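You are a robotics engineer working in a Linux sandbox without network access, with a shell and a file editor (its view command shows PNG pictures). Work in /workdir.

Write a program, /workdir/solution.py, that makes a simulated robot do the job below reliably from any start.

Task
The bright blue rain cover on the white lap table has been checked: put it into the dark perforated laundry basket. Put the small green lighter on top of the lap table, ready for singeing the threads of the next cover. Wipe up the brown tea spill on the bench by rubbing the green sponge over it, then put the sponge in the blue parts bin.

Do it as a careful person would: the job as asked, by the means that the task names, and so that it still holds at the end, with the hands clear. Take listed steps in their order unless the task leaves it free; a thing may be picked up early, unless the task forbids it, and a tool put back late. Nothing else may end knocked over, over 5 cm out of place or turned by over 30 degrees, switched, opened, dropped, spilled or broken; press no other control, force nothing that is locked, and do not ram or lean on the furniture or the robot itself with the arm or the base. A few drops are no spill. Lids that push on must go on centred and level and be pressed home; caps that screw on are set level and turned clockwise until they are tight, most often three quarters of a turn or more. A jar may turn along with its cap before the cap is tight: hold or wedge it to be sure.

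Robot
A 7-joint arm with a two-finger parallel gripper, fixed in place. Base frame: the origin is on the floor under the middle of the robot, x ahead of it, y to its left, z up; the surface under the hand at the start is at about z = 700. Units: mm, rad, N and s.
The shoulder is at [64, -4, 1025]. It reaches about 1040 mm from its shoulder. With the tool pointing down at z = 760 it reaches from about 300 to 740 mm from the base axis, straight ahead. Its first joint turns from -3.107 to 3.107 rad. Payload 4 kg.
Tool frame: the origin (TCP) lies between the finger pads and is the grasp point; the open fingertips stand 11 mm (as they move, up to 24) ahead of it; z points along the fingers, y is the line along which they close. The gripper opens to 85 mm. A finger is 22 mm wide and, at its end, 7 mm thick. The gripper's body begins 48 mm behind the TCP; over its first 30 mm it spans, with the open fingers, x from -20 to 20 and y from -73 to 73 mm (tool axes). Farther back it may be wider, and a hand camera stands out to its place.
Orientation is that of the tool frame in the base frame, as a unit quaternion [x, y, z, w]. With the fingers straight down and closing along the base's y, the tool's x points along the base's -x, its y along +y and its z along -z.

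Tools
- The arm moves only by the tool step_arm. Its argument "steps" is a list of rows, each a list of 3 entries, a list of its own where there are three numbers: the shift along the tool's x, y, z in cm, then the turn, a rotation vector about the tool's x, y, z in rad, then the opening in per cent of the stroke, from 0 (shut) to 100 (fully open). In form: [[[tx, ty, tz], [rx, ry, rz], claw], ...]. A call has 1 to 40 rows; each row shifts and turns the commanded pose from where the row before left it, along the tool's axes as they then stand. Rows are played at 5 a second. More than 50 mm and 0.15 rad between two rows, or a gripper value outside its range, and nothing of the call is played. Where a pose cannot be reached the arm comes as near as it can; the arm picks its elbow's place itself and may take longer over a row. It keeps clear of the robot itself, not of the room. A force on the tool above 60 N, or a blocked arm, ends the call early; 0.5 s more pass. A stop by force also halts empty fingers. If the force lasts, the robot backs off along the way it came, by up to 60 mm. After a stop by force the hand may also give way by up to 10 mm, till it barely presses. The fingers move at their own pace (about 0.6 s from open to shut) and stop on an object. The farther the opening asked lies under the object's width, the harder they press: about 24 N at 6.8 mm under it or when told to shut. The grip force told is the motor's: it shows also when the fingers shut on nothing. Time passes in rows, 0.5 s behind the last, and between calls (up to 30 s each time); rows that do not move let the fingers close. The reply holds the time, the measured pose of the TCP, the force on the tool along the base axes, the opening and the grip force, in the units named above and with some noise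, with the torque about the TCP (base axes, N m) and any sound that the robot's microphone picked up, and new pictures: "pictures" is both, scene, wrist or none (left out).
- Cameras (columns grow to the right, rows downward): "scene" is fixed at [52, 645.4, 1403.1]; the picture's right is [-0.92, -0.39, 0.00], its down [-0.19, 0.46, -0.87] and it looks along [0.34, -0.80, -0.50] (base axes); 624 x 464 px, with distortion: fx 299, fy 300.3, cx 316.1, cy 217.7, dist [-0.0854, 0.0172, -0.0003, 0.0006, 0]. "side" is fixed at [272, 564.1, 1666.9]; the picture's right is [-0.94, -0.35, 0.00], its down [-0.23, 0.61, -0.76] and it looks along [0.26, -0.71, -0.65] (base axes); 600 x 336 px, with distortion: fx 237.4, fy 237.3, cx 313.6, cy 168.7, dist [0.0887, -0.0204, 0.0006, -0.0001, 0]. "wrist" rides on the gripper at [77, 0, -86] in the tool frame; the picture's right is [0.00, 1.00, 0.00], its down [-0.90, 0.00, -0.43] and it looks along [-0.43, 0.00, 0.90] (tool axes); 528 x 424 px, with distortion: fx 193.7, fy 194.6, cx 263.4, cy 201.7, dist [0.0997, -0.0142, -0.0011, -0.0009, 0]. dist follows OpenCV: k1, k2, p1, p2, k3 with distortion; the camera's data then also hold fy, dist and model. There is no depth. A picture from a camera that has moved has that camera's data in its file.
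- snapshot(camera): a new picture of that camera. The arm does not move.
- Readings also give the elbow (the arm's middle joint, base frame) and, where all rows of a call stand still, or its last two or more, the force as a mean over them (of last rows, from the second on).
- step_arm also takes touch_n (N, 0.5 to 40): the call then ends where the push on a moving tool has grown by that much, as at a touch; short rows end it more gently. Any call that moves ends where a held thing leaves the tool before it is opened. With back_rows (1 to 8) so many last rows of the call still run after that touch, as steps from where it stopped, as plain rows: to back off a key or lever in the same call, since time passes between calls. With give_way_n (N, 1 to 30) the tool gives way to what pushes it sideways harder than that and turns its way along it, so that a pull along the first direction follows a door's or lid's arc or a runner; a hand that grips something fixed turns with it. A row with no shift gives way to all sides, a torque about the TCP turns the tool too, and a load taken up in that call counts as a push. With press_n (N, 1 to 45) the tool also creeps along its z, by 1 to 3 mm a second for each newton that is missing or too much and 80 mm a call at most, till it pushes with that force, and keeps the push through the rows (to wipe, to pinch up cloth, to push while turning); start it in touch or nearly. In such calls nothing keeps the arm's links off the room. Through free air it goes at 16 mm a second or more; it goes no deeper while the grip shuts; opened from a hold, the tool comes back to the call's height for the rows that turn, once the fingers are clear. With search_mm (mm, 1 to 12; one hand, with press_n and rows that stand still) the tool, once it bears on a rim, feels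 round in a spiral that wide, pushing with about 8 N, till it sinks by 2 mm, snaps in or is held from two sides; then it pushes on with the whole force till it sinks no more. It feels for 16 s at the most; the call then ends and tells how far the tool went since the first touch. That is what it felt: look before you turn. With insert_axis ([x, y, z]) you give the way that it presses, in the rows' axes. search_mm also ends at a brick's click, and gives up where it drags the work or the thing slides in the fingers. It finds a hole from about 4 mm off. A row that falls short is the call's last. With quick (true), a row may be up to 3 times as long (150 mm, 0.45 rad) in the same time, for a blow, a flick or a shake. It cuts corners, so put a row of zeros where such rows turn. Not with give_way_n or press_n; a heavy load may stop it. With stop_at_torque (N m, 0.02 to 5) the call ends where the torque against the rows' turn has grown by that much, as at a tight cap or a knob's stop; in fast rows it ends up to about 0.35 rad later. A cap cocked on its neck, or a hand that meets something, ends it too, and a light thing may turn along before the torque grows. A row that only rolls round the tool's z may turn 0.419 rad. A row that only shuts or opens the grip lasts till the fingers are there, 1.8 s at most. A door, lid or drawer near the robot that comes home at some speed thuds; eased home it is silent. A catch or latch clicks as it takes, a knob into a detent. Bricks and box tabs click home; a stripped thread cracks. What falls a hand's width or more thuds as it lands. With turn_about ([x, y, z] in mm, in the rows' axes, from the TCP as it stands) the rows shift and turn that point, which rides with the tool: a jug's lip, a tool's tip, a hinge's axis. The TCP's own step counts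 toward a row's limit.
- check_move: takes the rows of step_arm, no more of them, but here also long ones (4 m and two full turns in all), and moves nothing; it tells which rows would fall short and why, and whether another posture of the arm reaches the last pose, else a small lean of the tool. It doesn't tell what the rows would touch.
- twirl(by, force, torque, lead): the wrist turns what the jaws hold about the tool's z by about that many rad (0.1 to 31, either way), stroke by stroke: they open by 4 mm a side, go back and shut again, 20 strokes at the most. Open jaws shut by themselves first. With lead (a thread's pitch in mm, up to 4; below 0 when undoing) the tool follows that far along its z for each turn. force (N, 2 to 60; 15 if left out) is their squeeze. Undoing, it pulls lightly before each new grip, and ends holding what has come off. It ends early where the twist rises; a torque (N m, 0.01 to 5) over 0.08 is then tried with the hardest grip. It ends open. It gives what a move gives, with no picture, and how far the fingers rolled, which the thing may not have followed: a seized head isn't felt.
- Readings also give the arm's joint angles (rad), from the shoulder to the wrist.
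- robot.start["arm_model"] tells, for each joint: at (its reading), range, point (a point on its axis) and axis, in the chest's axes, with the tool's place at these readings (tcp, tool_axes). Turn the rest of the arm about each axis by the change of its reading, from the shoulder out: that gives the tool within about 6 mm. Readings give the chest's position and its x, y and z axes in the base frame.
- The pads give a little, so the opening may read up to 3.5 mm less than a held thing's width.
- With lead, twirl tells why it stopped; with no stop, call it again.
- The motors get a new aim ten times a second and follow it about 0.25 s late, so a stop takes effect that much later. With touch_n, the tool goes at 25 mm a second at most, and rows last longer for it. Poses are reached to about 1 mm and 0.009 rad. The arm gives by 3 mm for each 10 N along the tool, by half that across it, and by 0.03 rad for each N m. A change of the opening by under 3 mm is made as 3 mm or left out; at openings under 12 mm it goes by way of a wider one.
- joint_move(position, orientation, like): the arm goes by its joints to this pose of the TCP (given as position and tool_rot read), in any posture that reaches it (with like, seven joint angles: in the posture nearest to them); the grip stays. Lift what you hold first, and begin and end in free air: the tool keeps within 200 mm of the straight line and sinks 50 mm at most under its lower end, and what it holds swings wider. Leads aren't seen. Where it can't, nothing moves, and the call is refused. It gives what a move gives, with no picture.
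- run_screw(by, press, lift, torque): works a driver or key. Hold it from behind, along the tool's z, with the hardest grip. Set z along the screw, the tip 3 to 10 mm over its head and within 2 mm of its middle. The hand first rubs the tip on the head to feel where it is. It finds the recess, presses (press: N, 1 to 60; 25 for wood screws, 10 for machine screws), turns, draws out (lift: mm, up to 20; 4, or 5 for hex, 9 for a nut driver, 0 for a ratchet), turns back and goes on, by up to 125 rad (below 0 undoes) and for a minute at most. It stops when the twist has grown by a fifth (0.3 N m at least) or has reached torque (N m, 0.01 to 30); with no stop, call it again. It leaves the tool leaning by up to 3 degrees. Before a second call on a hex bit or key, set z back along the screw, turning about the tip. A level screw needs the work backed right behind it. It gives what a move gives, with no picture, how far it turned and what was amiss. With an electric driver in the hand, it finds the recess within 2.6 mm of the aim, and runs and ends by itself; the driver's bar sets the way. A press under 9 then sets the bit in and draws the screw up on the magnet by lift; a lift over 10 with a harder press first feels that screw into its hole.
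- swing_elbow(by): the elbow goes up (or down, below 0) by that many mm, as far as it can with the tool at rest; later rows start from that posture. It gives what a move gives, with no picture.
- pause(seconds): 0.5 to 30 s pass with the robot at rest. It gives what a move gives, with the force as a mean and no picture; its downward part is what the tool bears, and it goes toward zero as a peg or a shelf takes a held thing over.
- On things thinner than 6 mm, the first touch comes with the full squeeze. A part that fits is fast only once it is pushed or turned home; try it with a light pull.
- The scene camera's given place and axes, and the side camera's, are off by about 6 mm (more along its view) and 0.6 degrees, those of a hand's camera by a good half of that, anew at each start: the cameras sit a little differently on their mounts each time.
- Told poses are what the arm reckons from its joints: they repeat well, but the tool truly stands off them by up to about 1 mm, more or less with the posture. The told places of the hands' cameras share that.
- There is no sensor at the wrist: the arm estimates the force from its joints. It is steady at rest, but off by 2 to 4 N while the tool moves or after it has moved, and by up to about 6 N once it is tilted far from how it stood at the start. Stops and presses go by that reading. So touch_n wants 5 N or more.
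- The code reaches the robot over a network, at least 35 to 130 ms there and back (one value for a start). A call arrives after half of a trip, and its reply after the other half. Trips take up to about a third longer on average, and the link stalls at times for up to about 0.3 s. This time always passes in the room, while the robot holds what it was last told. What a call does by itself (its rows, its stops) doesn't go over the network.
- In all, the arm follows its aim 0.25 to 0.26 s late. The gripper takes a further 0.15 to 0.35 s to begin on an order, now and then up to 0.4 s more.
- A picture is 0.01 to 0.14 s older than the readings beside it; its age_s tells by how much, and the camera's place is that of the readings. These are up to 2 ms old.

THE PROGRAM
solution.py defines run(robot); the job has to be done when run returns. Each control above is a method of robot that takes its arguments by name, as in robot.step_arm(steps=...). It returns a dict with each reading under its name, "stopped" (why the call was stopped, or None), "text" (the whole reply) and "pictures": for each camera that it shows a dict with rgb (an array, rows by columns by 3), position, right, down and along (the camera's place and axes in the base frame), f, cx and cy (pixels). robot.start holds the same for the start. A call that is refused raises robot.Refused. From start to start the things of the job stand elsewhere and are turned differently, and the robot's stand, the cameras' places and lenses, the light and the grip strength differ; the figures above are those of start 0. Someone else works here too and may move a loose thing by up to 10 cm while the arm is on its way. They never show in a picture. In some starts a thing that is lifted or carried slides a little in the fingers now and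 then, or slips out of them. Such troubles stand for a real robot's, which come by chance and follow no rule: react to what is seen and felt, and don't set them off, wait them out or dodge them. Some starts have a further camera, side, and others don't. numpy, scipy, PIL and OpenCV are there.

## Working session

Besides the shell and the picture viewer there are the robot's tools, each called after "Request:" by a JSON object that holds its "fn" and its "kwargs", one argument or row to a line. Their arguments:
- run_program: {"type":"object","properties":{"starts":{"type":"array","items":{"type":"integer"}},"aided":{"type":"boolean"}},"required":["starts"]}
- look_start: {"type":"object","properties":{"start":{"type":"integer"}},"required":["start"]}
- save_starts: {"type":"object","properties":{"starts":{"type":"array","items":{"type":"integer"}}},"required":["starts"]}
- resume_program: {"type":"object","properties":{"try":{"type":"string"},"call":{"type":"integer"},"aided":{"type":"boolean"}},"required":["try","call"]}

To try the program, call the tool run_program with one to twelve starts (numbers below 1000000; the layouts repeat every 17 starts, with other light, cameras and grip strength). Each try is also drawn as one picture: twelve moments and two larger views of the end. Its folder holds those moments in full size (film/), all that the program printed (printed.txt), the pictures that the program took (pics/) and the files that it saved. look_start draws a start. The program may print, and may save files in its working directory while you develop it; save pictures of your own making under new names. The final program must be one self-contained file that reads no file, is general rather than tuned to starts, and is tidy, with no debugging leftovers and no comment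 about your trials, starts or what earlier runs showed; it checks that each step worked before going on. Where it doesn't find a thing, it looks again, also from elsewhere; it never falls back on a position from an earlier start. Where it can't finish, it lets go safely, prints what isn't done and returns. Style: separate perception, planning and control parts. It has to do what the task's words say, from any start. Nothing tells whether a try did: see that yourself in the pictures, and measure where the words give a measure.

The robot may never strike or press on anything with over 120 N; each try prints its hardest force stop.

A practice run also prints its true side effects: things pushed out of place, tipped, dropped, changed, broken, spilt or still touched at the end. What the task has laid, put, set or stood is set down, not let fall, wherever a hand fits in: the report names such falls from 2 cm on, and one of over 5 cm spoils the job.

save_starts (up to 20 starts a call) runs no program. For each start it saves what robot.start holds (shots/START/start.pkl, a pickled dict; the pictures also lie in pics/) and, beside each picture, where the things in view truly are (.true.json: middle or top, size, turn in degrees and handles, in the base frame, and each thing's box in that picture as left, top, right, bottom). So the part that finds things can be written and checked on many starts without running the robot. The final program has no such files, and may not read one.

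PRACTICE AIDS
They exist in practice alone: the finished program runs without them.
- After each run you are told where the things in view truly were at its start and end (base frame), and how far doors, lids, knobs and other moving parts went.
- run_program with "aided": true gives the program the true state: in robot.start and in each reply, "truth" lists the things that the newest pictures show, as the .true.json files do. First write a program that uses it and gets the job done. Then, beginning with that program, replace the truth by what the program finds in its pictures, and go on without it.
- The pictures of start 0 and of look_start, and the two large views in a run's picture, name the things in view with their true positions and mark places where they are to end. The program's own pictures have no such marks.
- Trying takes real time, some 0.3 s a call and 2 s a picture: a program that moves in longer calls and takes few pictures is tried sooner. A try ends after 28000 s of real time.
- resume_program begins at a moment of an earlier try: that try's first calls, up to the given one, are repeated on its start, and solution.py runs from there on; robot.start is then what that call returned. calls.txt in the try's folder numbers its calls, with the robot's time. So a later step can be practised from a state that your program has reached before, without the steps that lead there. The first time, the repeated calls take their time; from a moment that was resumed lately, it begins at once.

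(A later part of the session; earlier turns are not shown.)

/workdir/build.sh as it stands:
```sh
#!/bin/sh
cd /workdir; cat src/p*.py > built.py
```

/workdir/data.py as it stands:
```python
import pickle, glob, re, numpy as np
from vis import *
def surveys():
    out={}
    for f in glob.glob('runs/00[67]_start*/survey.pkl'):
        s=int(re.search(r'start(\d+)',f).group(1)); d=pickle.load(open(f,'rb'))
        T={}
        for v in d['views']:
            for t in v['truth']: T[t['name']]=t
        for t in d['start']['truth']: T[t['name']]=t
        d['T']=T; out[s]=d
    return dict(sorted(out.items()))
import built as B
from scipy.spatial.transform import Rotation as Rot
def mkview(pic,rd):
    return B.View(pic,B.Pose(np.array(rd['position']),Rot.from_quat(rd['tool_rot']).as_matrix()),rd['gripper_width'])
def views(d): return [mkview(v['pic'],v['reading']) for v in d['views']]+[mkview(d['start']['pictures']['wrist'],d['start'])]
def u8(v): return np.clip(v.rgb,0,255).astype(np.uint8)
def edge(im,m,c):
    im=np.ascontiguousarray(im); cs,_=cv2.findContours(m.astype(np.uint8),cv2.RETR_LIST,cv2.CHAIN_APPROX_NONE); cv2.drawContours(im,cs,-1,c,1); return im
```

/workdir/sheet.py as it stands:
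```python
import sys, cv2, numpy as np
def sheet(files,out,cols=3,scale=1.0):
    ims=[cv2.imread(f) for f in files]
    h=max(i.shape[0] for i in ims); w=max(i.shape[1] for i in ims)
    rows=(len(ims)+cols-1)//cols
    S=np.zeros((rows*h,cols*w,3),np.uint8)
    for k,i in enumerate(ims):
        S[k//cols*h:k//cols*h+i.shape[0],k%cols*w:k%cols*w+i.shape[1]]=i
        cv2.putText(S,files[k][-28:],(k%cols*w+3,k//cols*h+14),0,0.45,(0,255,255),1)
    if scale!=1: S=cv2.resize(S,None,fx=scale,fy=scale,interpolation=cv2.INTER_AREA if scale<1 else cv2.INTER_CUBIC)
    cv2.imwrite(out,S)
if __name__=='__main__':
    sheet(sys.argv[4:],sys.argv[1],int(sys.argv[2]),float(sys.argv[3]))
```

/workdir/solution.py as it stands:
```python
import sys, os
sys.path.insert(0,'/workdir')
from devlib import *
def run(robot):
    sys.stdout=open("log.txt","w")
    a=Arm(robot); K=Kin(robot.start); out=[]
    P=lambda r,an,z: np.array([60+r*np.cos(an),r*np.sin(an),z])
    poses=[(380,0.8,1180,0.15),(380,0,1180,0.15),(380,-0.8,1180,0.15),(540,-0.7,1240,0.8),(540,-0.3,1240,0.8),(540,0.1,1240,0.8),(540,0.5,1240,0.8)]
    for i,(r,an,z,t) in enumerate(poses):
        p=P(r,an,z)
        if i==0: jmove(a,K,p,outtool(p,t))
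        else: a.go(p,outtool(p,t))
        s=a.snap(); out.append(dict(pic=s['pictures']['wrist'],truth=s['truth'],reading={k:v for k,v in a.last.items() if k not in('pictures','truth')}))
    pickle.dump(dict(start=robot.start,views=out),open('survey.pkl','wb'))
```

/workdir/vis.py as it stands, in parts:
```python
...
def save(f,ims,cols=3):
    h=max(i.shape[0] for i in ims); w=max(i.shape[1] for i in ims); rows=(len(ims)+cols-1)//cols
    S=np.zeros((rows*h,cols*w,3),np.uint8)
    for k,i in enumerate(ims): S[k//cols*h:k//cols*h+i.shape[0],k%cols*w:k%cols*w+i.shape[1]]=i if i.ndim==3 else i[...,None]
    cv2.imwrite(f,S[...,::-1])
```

View /workdir/start0/pics/000_scene.png

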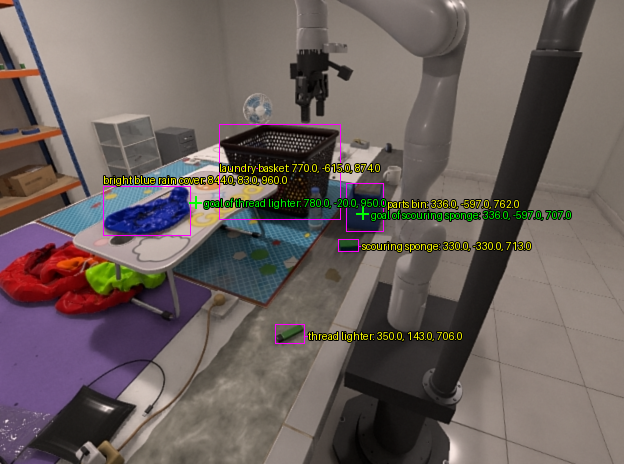

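```bash
cd /workdir; ./build.sh; cat > t10.py <<'E'
from data import *
S=surveys()
d=S[17]
for k,t in d['T'].items(): print(t)
vs=views(d)
save('v/a.png',[u8(v) for v in vs],3)
print(d['start']['arm_model'])
print(d['views'][0]['reading'])
E
python t10.py; ls runs; ls runs/003_start0 runs/003_start0/pics; cat runs/003_start0/calls.txt
```

```text
{'name': 'bright blue rain cover', 'centre': [844.0, 83.0, 960.0], 'corners': [[949.0, 197.0, 959.0], [773.0, 185.0, 956.0], [748.0, 39.0, 958.0], [898.0, -77.0, 972.0]], 'top_z': 986.0, 'own_corners': [[759.0, 170.0, 967.0], [753.0, 32.0, 959.0], [904.0, -70.0, 971.0], [949.0, 197.0, 959.0]], 'lies_open': 0.9, 'neck': [933.0, 67.0, 953.0]}
{'name': 'laundry basket', 'centre': [770.0, -615.0, 874.0], 'size': [422.0, 442.0, 340.0], 'yaw': -90.0, 'tilt': 0, 'foot_top_z': [704.0, 1044.0]}
{'name': 'thread lighter', 'centre': [350.0, 143.0, 706.0], 'size': [81.0, 24.0, 12.0], 'yaw': -124.0, 'tilt': 0, 'foot_top_z': [700.0, 712.0]}
{'name': 'lap table top', 'top': [780.0, -20.0, 950.0], 'size': [400.0, 260.0], 'yaw': -90.0}
{'name': 'scouring sponge', 'centre': [330.0, -330.0, 713.0], 'corners': [[372.0, -334.0, 714.0], [350.0, -292.0, 714.0], [288.0, -326.0, 714.0], [310.0, -368.0, 714.0]], 'top_z': 726.0}
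{'name': 'parts bin', 'centre': [336.0, -597.0, 762.0], 'size': [150.0, 235.0, 125.0], 'yaw': 11.0, 'tilt': 0, 'foot_top_z': [700.0, 825.0], 'handles': [[357.0, -710.0, 765.0]]}
{'name': 'lap table', 'centre': [802.0, -1.0, 931.0], 'size': [600.0, 403.0, 38.0], 'yaw': -90.0, 'tilt': 0, 'foot_top_z': [912.0, 950.0]}
{'name': 'bottle cap', 'centre': [508.0, -408.0, 891.0], 'size': [31.0, 31.0, 13.0], 'yaw': 110.0, 'tilt': 0, 'foot_top_z': [884.0, 897.0]}
{'at': [0.22654, 0.28658, -0.33894, 0.92834, 0.10105, 1.94046, 2.62428], 'range': [[-3.05433, 3.05433], [-2.19911, 2.19911], [-3.05433, 3.05433], [0.03491, 2.53073], [-3.05433, 3.05433], [-2.04204, 2.04204], [-3.05433, 3.05433]], 'point': [[60.0, 0.0, -128.4], [61.2, -5.2, 0.0], [120.6, 1.9, 201.8], [175.2, 20.7, 404.2], [340.9, 122.0, 480.1], [426.8, 170.9, 518.4], [426.7, 171.0, 350.9]], 'axis': [[0.0, 0.0, 1.0], [-0.2246, 0.9744, 0.0], [-0.2755, -0.0635, -0.9592], [-0.5227, 0.8473, 0.094], [-0.811, -0.4602, -0.3613], [-0.4935, 0.8697, 0.0], [0.0001, 0.0, 1.0]], 'slides': [False, False, False, False, False, False, False], 'tcp': [426.6, 171.0, 208.9], 'tool_axes': [[-1.0, 0.0012, 0.0001], [0.0012, 1.0, 0.0], [-0.0001, 0.0, -1.0]]}
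{'stopped': None, 'text': 'clock: 8.3\nposition: [324.6, 272.8, 1179.9]\ntool_rot: [0.918, 0.39, 0.068, -0.028]\nforce: [-0.1, -0.3, 0.1]\ntorque: [-0.02, -0.08, 0.03]\ngripper_width: 85.0\ngripper_force: 0.2\njoint angles: [0.656, 0.059, -0.154, 1.381, 0.012, 1.555, -0.003]\nelbow: [83.1, 10.0, 1445.0]\nchest position: [-0.1, 0.1, 1025.0]\nchest axes: [[1.0, 0.0, 0.0], [0.0, 1.0, 0.0], [0.0, 0.0, 1.0]]', 'clock': 8.3, 'position': [324.6, 272.8, 1179.9], 'tool_rot': [0.918, 0.39, 0.068, -0.028], 'force': [-0.1, -0.3, 0.1], 'torque': [-0.02, -0.08, 0.03], 'gripper_width': 85.0, 'gripper_force': 0.2, 'joint angles': [0.656, 0.059, -0.154, 1.381, 0.012, 1.555, -0.003], 'elbow': [83.1, 10.0, 1445.0], 'chest position': [-0.1, 0.1, 1025.0], 'chest axes': [[1.0, 0.0, 0.0], [0.0, 1.0, 0.0], [0.0, 0.0, 1.0]]}
002_start0
003_start0
004_start0
005_start0
006_start17
006_start18
006_start19
006_start20
006_start21
006_start22
006_start23
006_start24
006_start25
007_start26
007_start27
007_start28
007_start29
007_start30
007_start31
007_start32
007_start33
runs/003_start0:
calls.txt
film
film.png
pics
printed.txt
solution.py

runs/003_start0/pics:
000_scene.json
000_scene.png
000_side.json
000_side.png
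000_wrist.json
000_wrist.png
003_wrist.json
003_wrist.png
004_wrist.json
004_wrist.png
005_wrist.json
005_wrist.png
007_wrist.json
007_wrist.png
008_wrist.json
008_wrist.png
009_wrist.json
009_wrist.png
011_wrist.json
011_wrist.png
012_wrist.json
012_wrist.png
013_scene.json
013_scene.png
013_wrist.json
013_wrist.png
015_scene.json
015_scene.png
015_wrist.json
015_wrist.png
016_scene.json
016_scene.png
016_wrist.json
016_wrist.png
017_scene.json
017_scene.png
017_wrist.json
017_wrist.png
018_side.json
018_side.png
1 8.7 s joint_move
2 8.8 s snapshot
3 11.2 s step_arm
4 15.0 s step_arm
5 16.8 s step_arm
6 18.0 s step_arm
7 20.8 s step_arm
8 23.0 s step_arm
9 24.4 s step_arm
10 27.4 s step_arm
11 28.9 s step_arm
12 31.1 s step_arm
13 32.9 s step_arm
14 36.1 s step_arm
15 36.2 s snapshot
```

View /workdir/v/a.png

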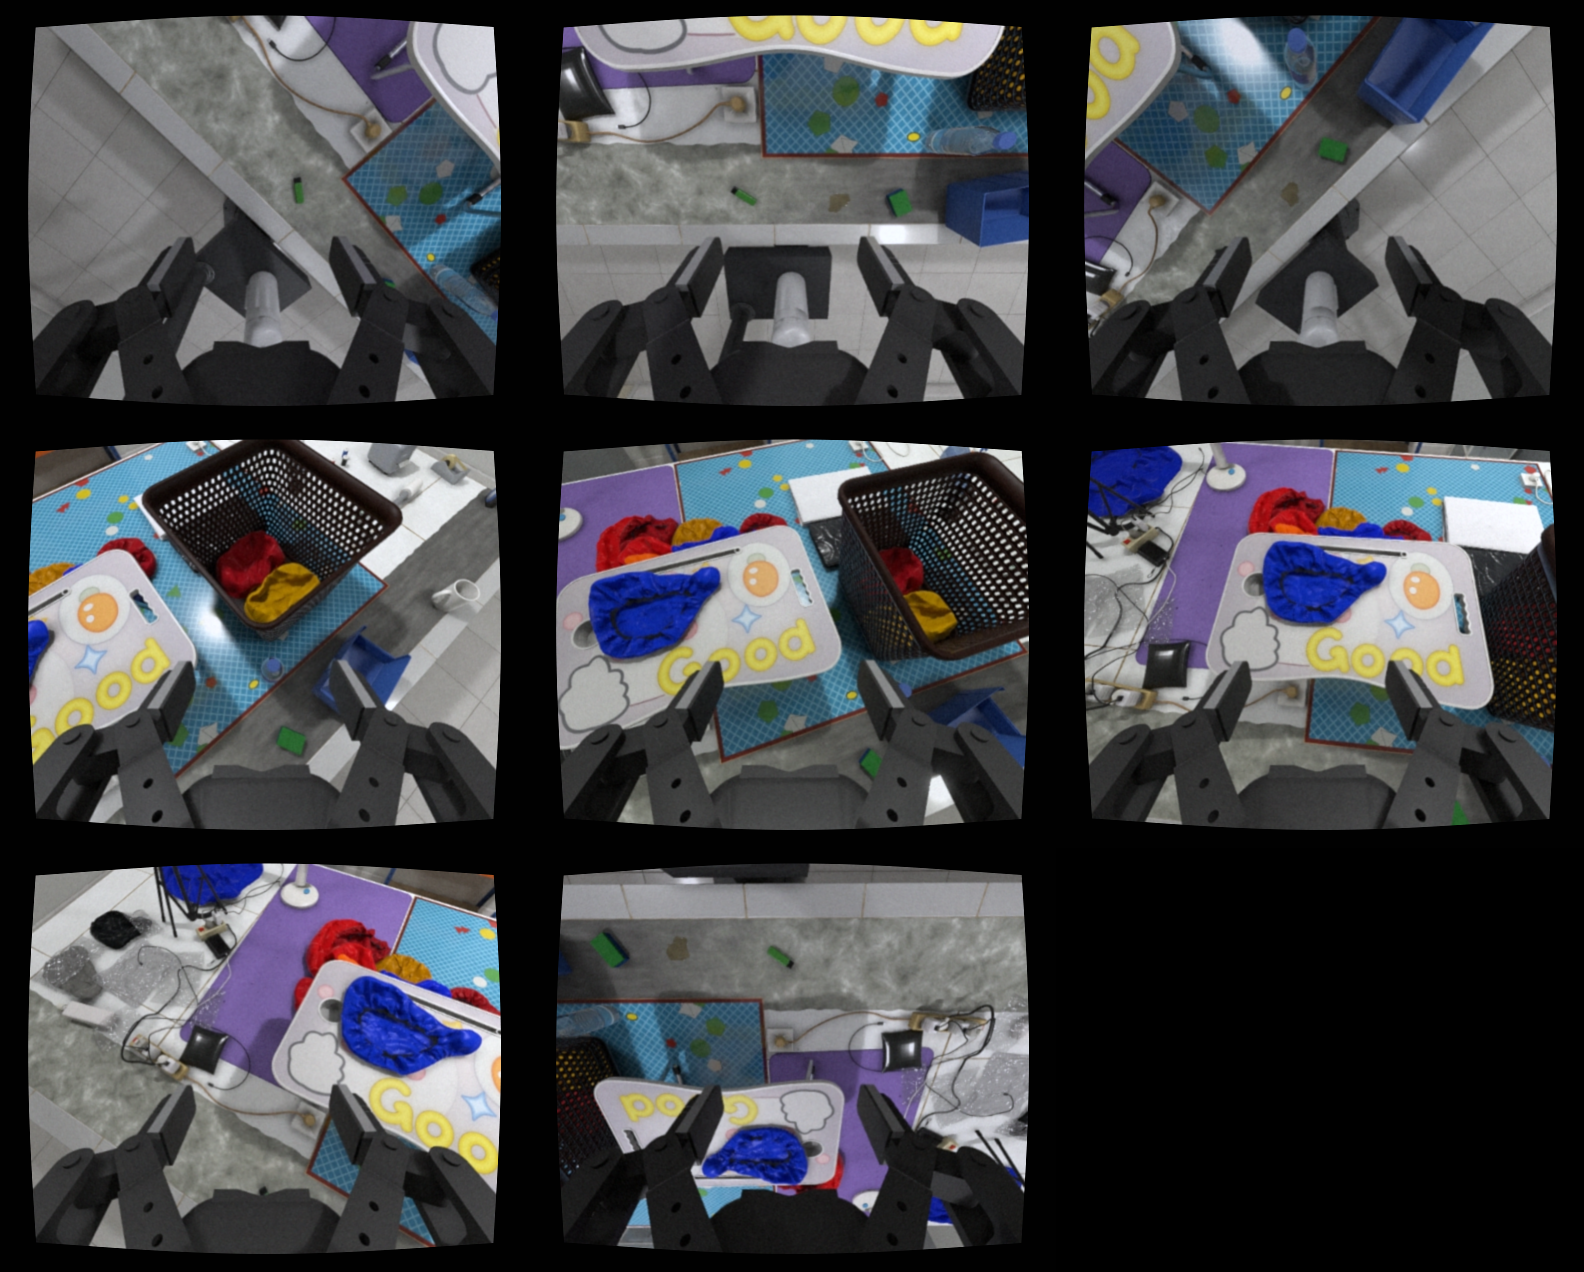

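```bash
cd /workdir; cat > t10.py <<'E'
from data import *
S=surveys()
for s,d in S.items():
    T=d['T']; f=lambda n:(T[n]['centre'][:2],T[n].get('yaw')) if n in T else None
    print(s%17,'cov',f('bright blue rain cover')[0],'bask',f('laundry basket')[0],'L',f('thread lighter'),'S',f('scouring sponge')[0],'bin',f('parts bin'),'bot',f('bottle cap') and f('bottle cap')[0], 'start',d['start']['position'], list(d['start']['pictures']))
names=set()
for d in S.values(): names|=set(d['T'])
print(names)
E
python t10.py; cat runs/005_start0/printed.txt | tail -30; cat runs/005_start0/solution.py
```

```text
0 cov [844.0, 83.0] bask [770.0, -615.0] L ([350.0, 143.0], -124.0) S [330.0, -330.0] bin ([336.0, -597.0], 11.0) bot [508.0, -408.0] start [426.7, 171.2, 1233.9] ['scene', 'wrist', 'side']
1 cov [894.0, 433.0] bask [820.0, -265.0] L ([248.0, 181.0], 103.0) S [380.0, 20.0] bin ([360.0, -147.0], 98.0) bot [558.0, -58.0] start [354.0, -126.7, 1258.4] ['scene', 'wrist', 'side']
2 cov [844.0, 183.0] bask [770.0, -515.0] L ([323.0, 367.0], -77.0) S [330.0, -230.0] bin ([317.0, -449.0], -41.0) bot [508.0, -308.0] start [338.0, 165.2, 1268.6] ['scene', 'wrist', 'side']
3 cov [844.0, 83.0] bask [770.0, -615.0] L ([345.0, -48.0], -87.0) S [330.0, -330.0] bin ([296.0, -549.0], 31.0) bot [508.0, -408.0] start [270.2, -261.6, 1234.0] ['scene', 'wrist', 'side']
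4 cov [844.0, 383.0] bask [770.0, -315.0] L ([323.0, 552.0], -80.0) S [330.0, -30.0] bin ([347.0, -303.0], -165.0) bot [508.0, -108.0] start [366.6, 85.1, 1234.0] ['scene', 'wrist', 'side']
5 cov [844.0, 183.0] bask [770.0, -515.0] L ([322.0, 266.0], -13.0) S [330.0, -230.0] bin ([288.0, -398.0], -119.0) bot [508.0, -308.0] start [375.2, -29.4, 1234.1] ['scene', 'wrist', 'side']
6 cov [844.0, 183.0] bask [770.0, -515.0] L ([441.0, 208.0], -85.0) S [330.0, -230.0] bin ([312.0, -400.0], 71.0) bot [508.0, -308.0] start [376.7, 3.6, 1233.9] ['scene', 'wrist', 'side']
7 cov [844.0, 283.0] bask [770.0, -415.0] L ([280.0, 294.0], 154.0) S [330.0, -130.0] bin ([265.0, -280.0], 26.0) bot [508.0, -208.0] start [375.9, 24.3, 1234.1] ['scene', 'wrist', 'side']
8 cov [844.0, 283.0] bask [770.0, -415.0] L ([201.0, 403.0], -105.0) S [330.0, -130.0] bin ([278.0, -324.0], 60.0) bot [508.0, -208.0] start [373.5, 49.0, 1234.0] ['scene', 'wrist', 'side']
9 cov [844.0, 383.0] bask [770.0, -315.0] L ([266.0, 266.0], 10.0) S [330.0, -30.0] bin ([272.0, -251.0], 154.0) bot [508.0, -108.0] start [392.5, 239.8, 1234.2] ['scene', 'wrist', 'side']
10 cov [844.0, 383.0] bask [770.0, -315.0] L ([395.0, 383.0], -176.0) S [330.0, -30.0] bin ([315.0, -284.0], -136.0) bot [508.0, -108.0] start [294.8, 234.0, 1234.2] ['scene', 'wrist', 'side']
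11 cov [844.0, 183.0] bask [770.0, -515.0] L ([382.0, 71.0], -162.0) S [330.0, -230.0] bin ([294.0, -475.0], 65.0) bot [508.0, -308.0] start [326.3, -187.2, 1234.1] ['scene', 'wrist', 'side']
12 cov [844.0, 333.0] bask [770.0, -365.0] L ([361.0, 354.0], -179.0) S [330.0, -80.0] bin ([323.0, -339.0], -5.0) bot [508.0, -158.0] start [319.5, 330.0, 1233.9] ['scene', 'wrist', 'side']
13 cov [844.0, 333.0] bask [770.0, -365.0] L ([241.0, 260.0], -18.0) S [330.0, -80.0] bin ([338.0, -350.0], -168.0) bot [508.0, -158.0] start [315.1, 335.1, 1234.2] ['scene', 'wrist', 'side']
14 cov [844.0, 183.0] bask [770.0, -515.0] L ([324.0, 89.0], 161.0) S [330.0, -230.0] bin ([311.0, -425.0], 112.0) bot [508.0, -308.0] start [375.6, -19.8, 1233.8] ['scene', 'wrist', 'side']
15 cov [844.0, 433.0] bask [770.0, -265.0] L ([324.0, 336.0], -81.0) S [330.0, 20.0] bin ([280.0, -206.0], 166.0) bot [508.0, -58.0] start [370.5, -64.0, 1234.7] ['scene', 'wrist', 'side']
16 cov [894.0, 233.0] bask [820.0, -465.0] L ([260.0, 282.0], 178.0) S [380.0, -180.0] bin ([340.0, -397.0], -165.0) bot [558.0, -258.0] start [368.1, 73.4, 1265.1] ['scene', 'wrist', 'side']
{'parts bin', 'lap table top', 'lap table', 'bottle cap', 'water bottle', 'laundry basket', 'bright blue rain cover', 'scouring sponge', 'thread lighter'}
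     ["joints allow a turn about the tool's z of: [4.712, -4.014]"]
look t 101.5 pos [324.7, -230.1, 796.8] err [-0.3 -0.1 -3.2] [ 0.002 -0.006 -0.   ] F [1.2, 0.4, 0.2] w 30.8 3.9 q [-0.55, 0.532, 0.223, 2.155, -0.237, 0.483, 0.956] stop None
     ["joints allow a turn about the tool's z of: [5.061, -3.491]"]
{'name': 'scouring sponge', 'centre': [325.0, -230.0, 771.0], 'corners': [[358.0, -256.0, 761.0], [358.0, -205.0, 760.0], [292.0, -205.0, 761.0], [292.0, -255.0, 762.0]], 'top_z': 786.0}
pre t 102.3 pos [325.1, -214.7, 757.5] err [ 0.1  0.3 -2.5] [-0.002 -0.008 -0.   ] F [1.4, -0.7, 0.6] w 30.8 4.0 q [-0.555, 0.627, 0.168, 2.21, -0.283, 0.332, 0.96] stop None
     ["joints allow a turn about the tool's z of: [5.061, -3.665]"]
touch t 104.4 pos [325.1, -215.0, 732.9] err [ 0.1  0.  17.9] [-0.002 -0.006 -0.   ] F [1.0, 0.3, 3.5] w 31.7 5.4 q [-0.59, 0.695, 0.124, 2.215, -0.297, 0.251, 0.974] stop stopped in row 1: the force on the tool changed by as much as was asked; the commanded pose now lies on the row's line, as far along as the tool got
     ["joints allow a turn about the tool's z of: [5.061, -3.665]", "stopped in row 1: the force on the tool changed by as much as was asked; the commanded pose now lies on the row's line, as far along as the tool got"]
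{'name': 'scouring sponge', 'centre': [325.0, -215.0, 713.0], 'corners': [[359.0, -239.0, 702.0], [360.0, -191.0, 702.0], [291.0, -190.0, 702.0], [291.0, -239.0, 702.0]], 'top_z': 726.0}
rub t 109.4 pos [324.7, -212.0, 728.3] err [-0.3  3.  -4.6] [ 0.012  0.002 -0.004] F [0.3, 3.0, 7.2] w 31.9 6.6 q [-0.635, 0.707, 0.075, 2.218, -0.26, 0.232, 0.948] stop None
     ["joints allow a turn about the tool's z of: [5.061, -3.665]"]
{'name': 'scouring sponge', 'centre': [325.0, -210.0, 712.0], 'corners': [[360.0, -234.0, 713.0], [360.0, -186.0, 702.0], [291.0, -186.0, 702.0], [293.0, -235.0, 722.0]], 'top_z': 727.0}
 t 110.4 pos [324.6, -213.8, 787.1] err [-0.1 -1.8 -2.9] [-0.002  0.     0.006] F [1.5, -0.6, -0.6] w 31.2 4.5 q [-0.559, 0.539, 0.168, 2.204, -0.213, 0.41, 0.89] stop None
     ["joints allow a turn about the tool's z of: [5.061, -3.665]"]
look t 111.2 pos [325.0, -232.2, 797.5] err [ 0.  -2.2 -2.5] [-0.002  0.     0.006] F [0.2, -0.5, -1.1] w 30.8 4.5 q [-0.59, 0.529, 0.178, 2.155, -0.195, 0.471, 0.911] stop None
     ["joints allow a turn about the tool's z of: [5.061, -3.491]"]
{'name': 'scouring sponge', 'centre': [326.0, -232.0, 772.0], 'corners': [[359.0, -258.0, 763.0], [359.0, -208.0, 761.0], [293.0, -207.0, 761.0], [292.0, -258.0, 763.0]], 'top_z': 787.0}
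pre t 112.0 pos [324.3, -217.4, 756.6] err [-0.7 -2.4 -3.4] [-0.008 -0.004  0.006] F [1.4, -1.0, -0.8] w 30.8 4.2 q [-0.586, 0.627, 0.133, 2.211, -0.232, 0.314, 0.909] stop None
     ["joints allow a turn about the tool's z of: [5.061, -3.665]"]
touch t 114.0 pos [325.2, -217.4, 733.3] err [ 0.2 -2.4 18.3] [-0.008 -0.002  0.006] F [-0.2, -0.2, 2.5] w 31.7 5.5 q [-0.614, 0.693, 0.098, 2.217, -0.243, 0.239, 0.918] stop stopped in row 1: the force on the tool changed by as much as was asked; the commanded pose now lies on the row's line, as far along as the tool got
     ["joints allow a turn about the tool's z of: [5.061, -3.665]", "stopped in row 1: the force on the tool changed by as much as was asked; the commanded pose now lies on the row's line, as far along as the tool got"]
{'name': 'scouring sponge', 'centre': [326.0, -217.0, 713.0], 'corners': [[360.0, -242.0, 702.0], [360.0, -194.0, 702.0], [292.0, -193.0, 702.0], [291.0, -242.0, 702.0]], 'top_z': 726.0}
rub t 119.0 pos [324.7, -213.6, 728.3] err [-0.3  1.4 -5. ] [ 0.006 -0.    -0.002] F [1.2, 4.4, 6.6] w 31.9 6.1 q [-0.639, 0.707, 0.065, 2.218, -0.204, 0.227, 0.888] stop None
     ["joints allow a turn about the tool's z of: [5.061, -3.665]"]
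{'name': 'scouring sponge', 'centre': [326.0, -212.0, 712.0], 'corners': [[360.0, -236.0, 713.0], [361.0, -188.0, 702.0], [291.0, -188.0, 702.0], [293.0, -237.0, 722.0]], 'top_z': 727.0}
 t 120.2 pos [324.4, -215.0, 787.1] err [-0.3 -1.4 -2.9] [-0.002  0.    -0.   ] F [1.2, -1.0, -1.1] w 31.2 4.6 q [-0.588, 0.541, 0.131, 2.199, -0.166, 0.412, 0.852] stop None
     ["joints allow a turn about the tool's z of: [5.061, -3.665]"]
look t 121.0 pos [325.3, -231.3, 797.4] err [ 0.3 -1.3 -2.6] [ 0.  0. -0.] F [1.9, 0.2, -0.2] w 31.2 4.2 q [-0.618, 0.527, 0.138, 2.155, -0.152, 0.468, 0.873] stop None
     ["joints allow a turn about the tool's z of: [5.061, -3.491]"]
{'name': 'scouring sponge', 'centre': [326.0, -231.0, 772.0], 'corners': [[359.0, -257.0, 762.0], [359.0, -206.0, 761.0], [293.0, -206.0, 762.0], [293.0, -257.0, 763.0]], 'top_z': 787.0}
import sys, os
sys.path.insert(0,'/workdir')
from devlib import *
def run(robot):
    a=Arm(robot); K=Kin(pickle.load(open('/workdir/shots/0/start.pkl','rb'))); a.grip=35
    R=tool(np.pi)
    def look():
        a.go([a.p[0],a.p[1],790],R); a.go([325,-230,800],R,tag='look',pictures='wrist'); print(truth(a.last,'sponge'))
    look()
    for k in range(3):
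        a.go([325,-215,760],R,tag='pre')
        a.go([325,-215,715],R,tag='touch',touch_n=6,pictures='both'); print(truth(a.last,'sponge'))
        way=[([325,-90,a.p[2]],R)]
        if k>0: way+=[([325,-215,a.p[2]],R)]
        a.path(way,step=12,tag='rub',press_n=7,pictures='both'); print(truth(a.last,'sponge')); a.sync()
        look()
```

```bash
cd /workdir; ls runs/004_start0/pics runs/005_start0/pics | grep png | tr '\n' ' '; python sheet.py v/a.png 4 0.75 runs/003_start0/pics/0{03,04,05,07,08,09,11,12,13,15,16,17}_wrist.png; python sheet.py v/b.png 4 0.75 $(ls runs/004_start0/pics/*_wrist.png | head -16)
```

```text
020_scene.png 020_wrist.png 021_scene.png 021_wrist.png 022_scene.png 022_wrist.png 023_scene.png 023_wrist.png 024_scene.png 024_wrist.png 025_scene.png 025_wrist.png 026_wrist.png 027_wrist.png 030_wrist.png 031_wrist.png 032_wrist.png 034_wrist.png 035_scene.png 035_wrist.png 037_wrist.png 038_wrist.png 041_wrist.png 042_wrist.png 044_wrist.png 045_wrist.png 046_wrist.png 048_wrist.png 049_scene.png 049_wrist.png 055_scene.png 055_wrist.png 057_wrist.png 059_scene.png 059_wrist.png 060_scene.png 060_wrist.png 062_wrist.png 064_scene.png 064_wrist.png 065_scene.png 065_wrist.png 067_wrist.png 069_scene.png 069_wrist.png 070_scene.png 070_wrist.png 072_wrist.png 
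```

View /workdir/v/a.png

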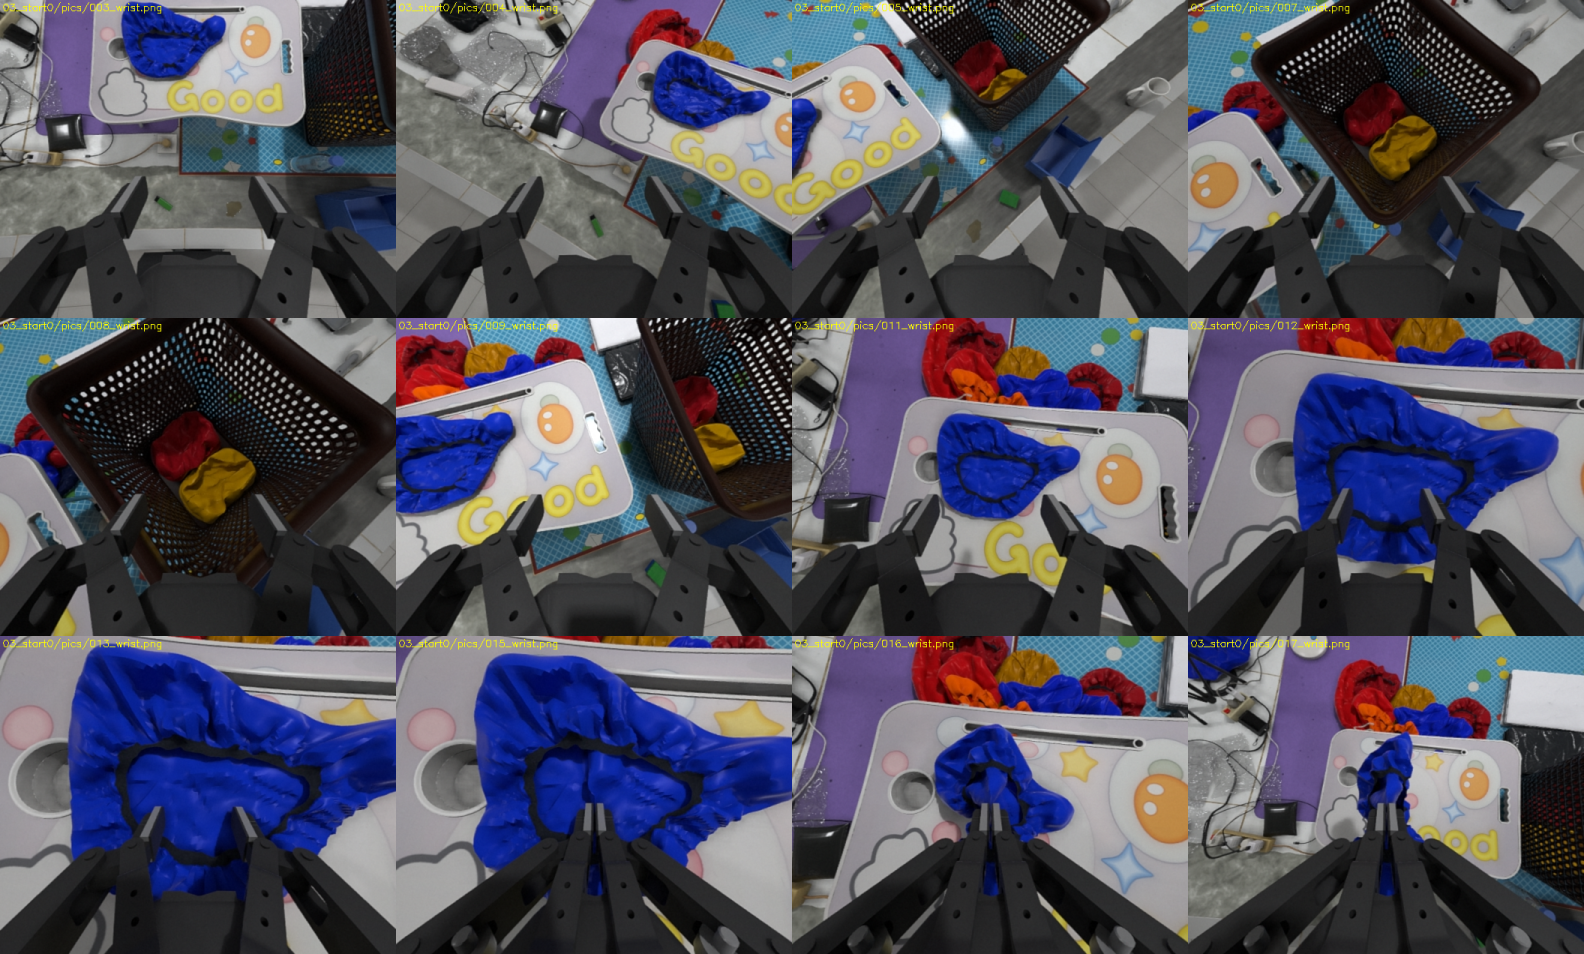

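View /workdir/v/b.png

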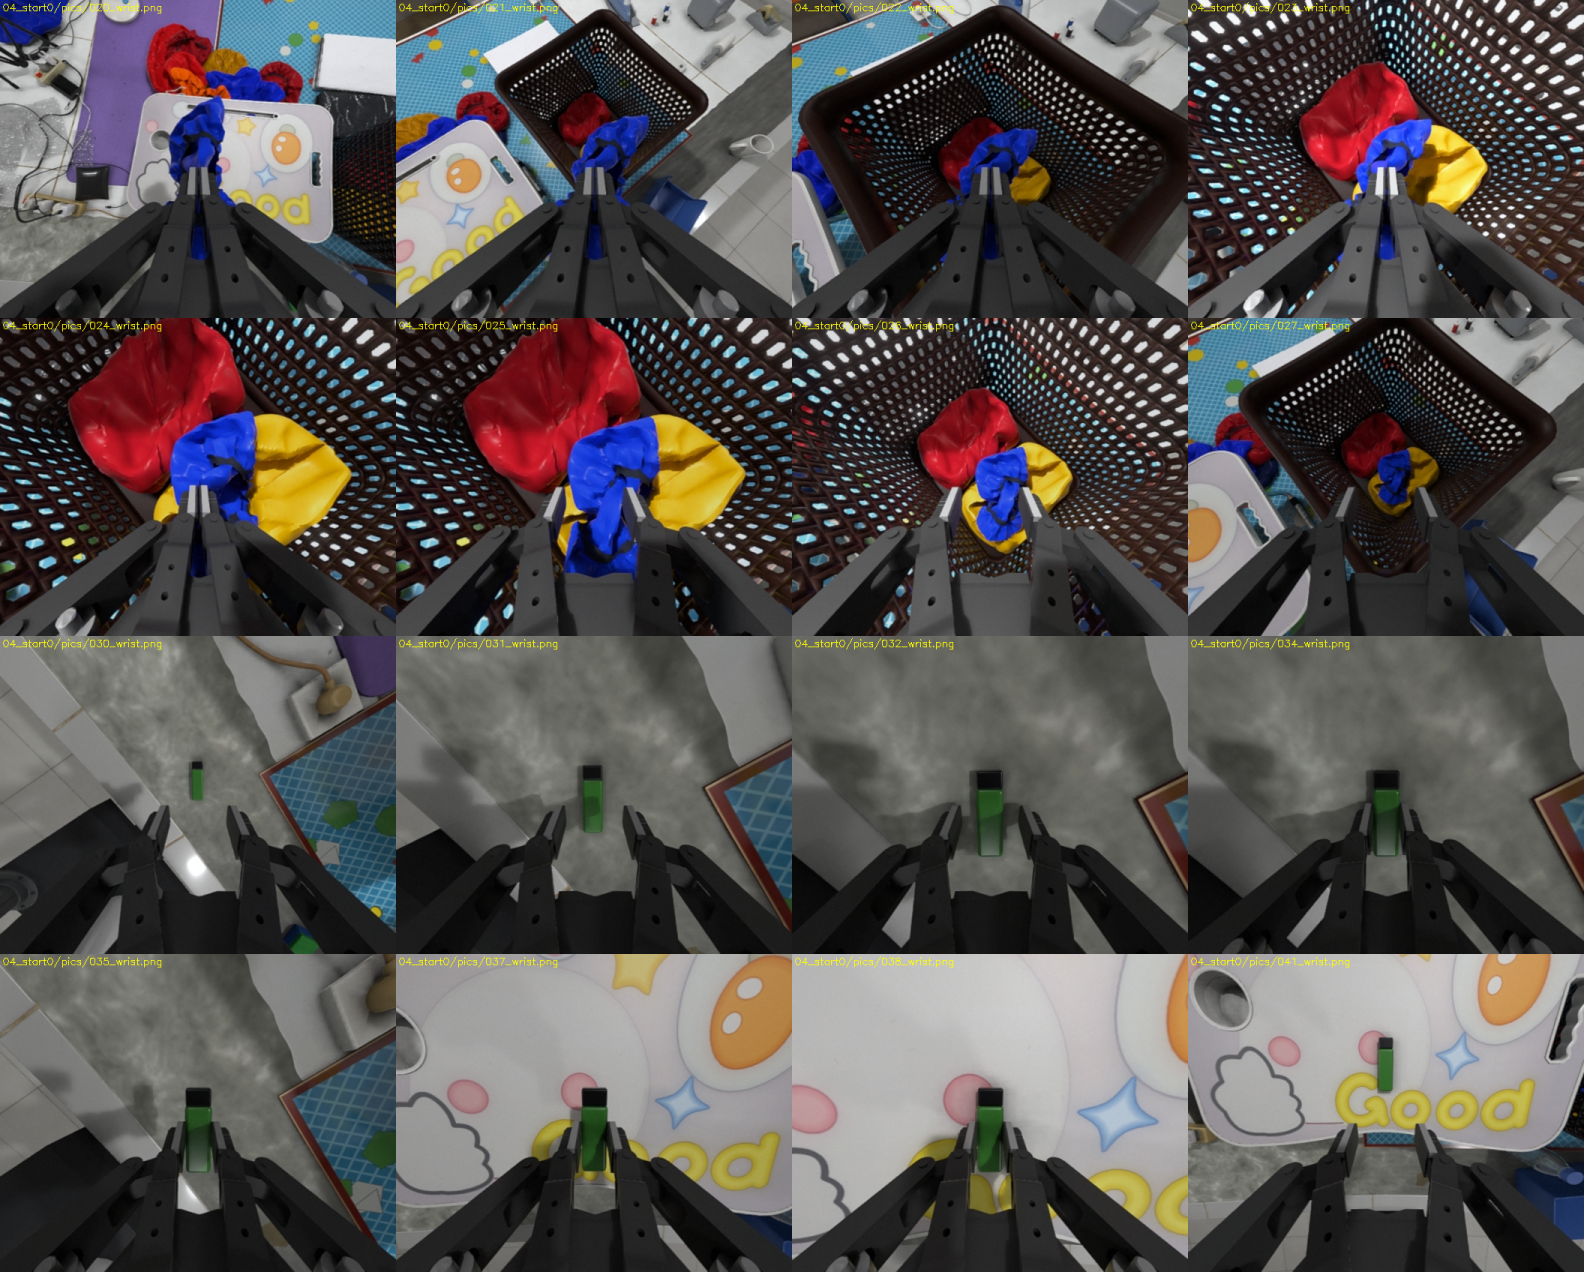

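```bash
cd /workdir; python sheet.py v/a.png 4 0.75 runs/004_start0/pics/0{42,44,45,46,48,49,55}_wrist.png runs/005_start0/pics/0{57,59,60,62,72}_wrist.png
```

```text
[ WARN:0@0.047] global loadsave.cpp:275 findDecoder imread_('runs/004_start0/pics/055_wrist.png'): can't open/read file: check file path/integrity
Traceback (most recent call last):
  File "/workdir/sheet.py", line 13, in <module>
    sheet(sys.argv[4:],sys.argv[1],int(sys.argv[2]),float(sys.argv[3]))
    ~~~~~^^^^^^^^^^^^^^^^^^^^^^^^^^^^^^^^^^^^^^^^^^^^^^^^^^^^^^^^^^^^^^
  File "/workdir/sheet.py", line 4, in sheet
    h=max(i.shape[0] for i in ims); w=max(i.shape[1] for i in ims)
  File "/workdir/sheet.py", line 4, in <genexpr>
    h=max(i.shape[0] for i in ims); w=max(i.shape[1] for i in ims)
          ^^^^^^^
AttributeError: 'NoneType' object has no attribute 'shape'
```

View /workdir/v/a.png

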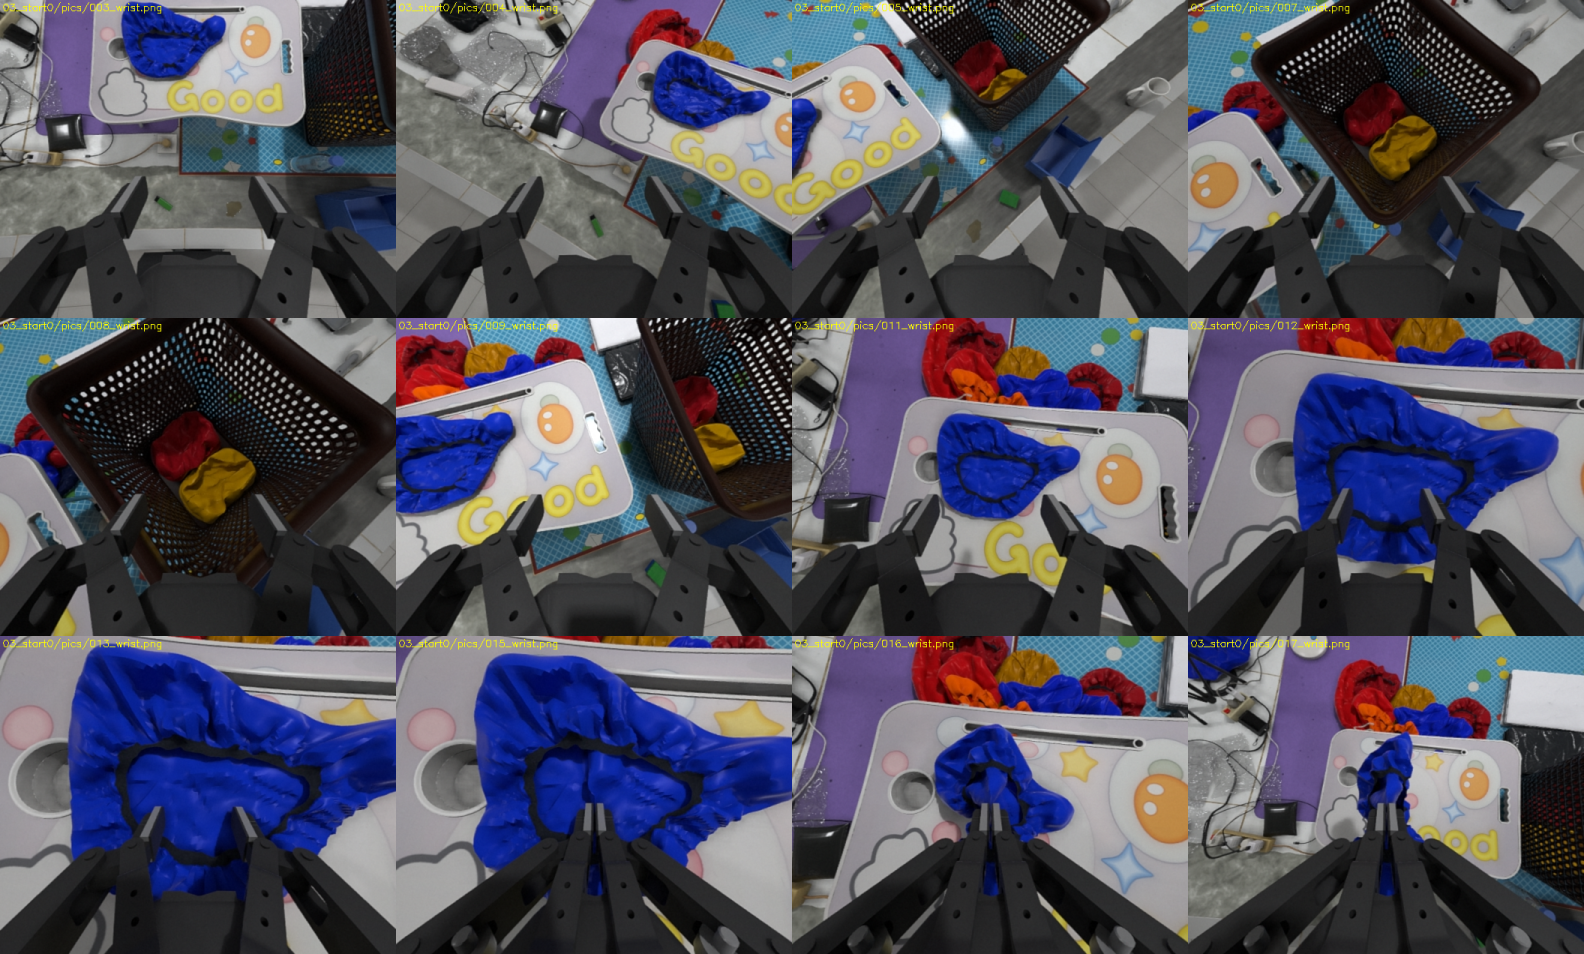

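```bash
cd /workdir; python sheet.py v/a.png 4 0.75 runs/004_start0/pics/0{42,44,45,46,48,49}_wrist.png runs/005_start0/pics/0{55,57,59,60,62,72}_wrist.png
```

```text
(no output)
```

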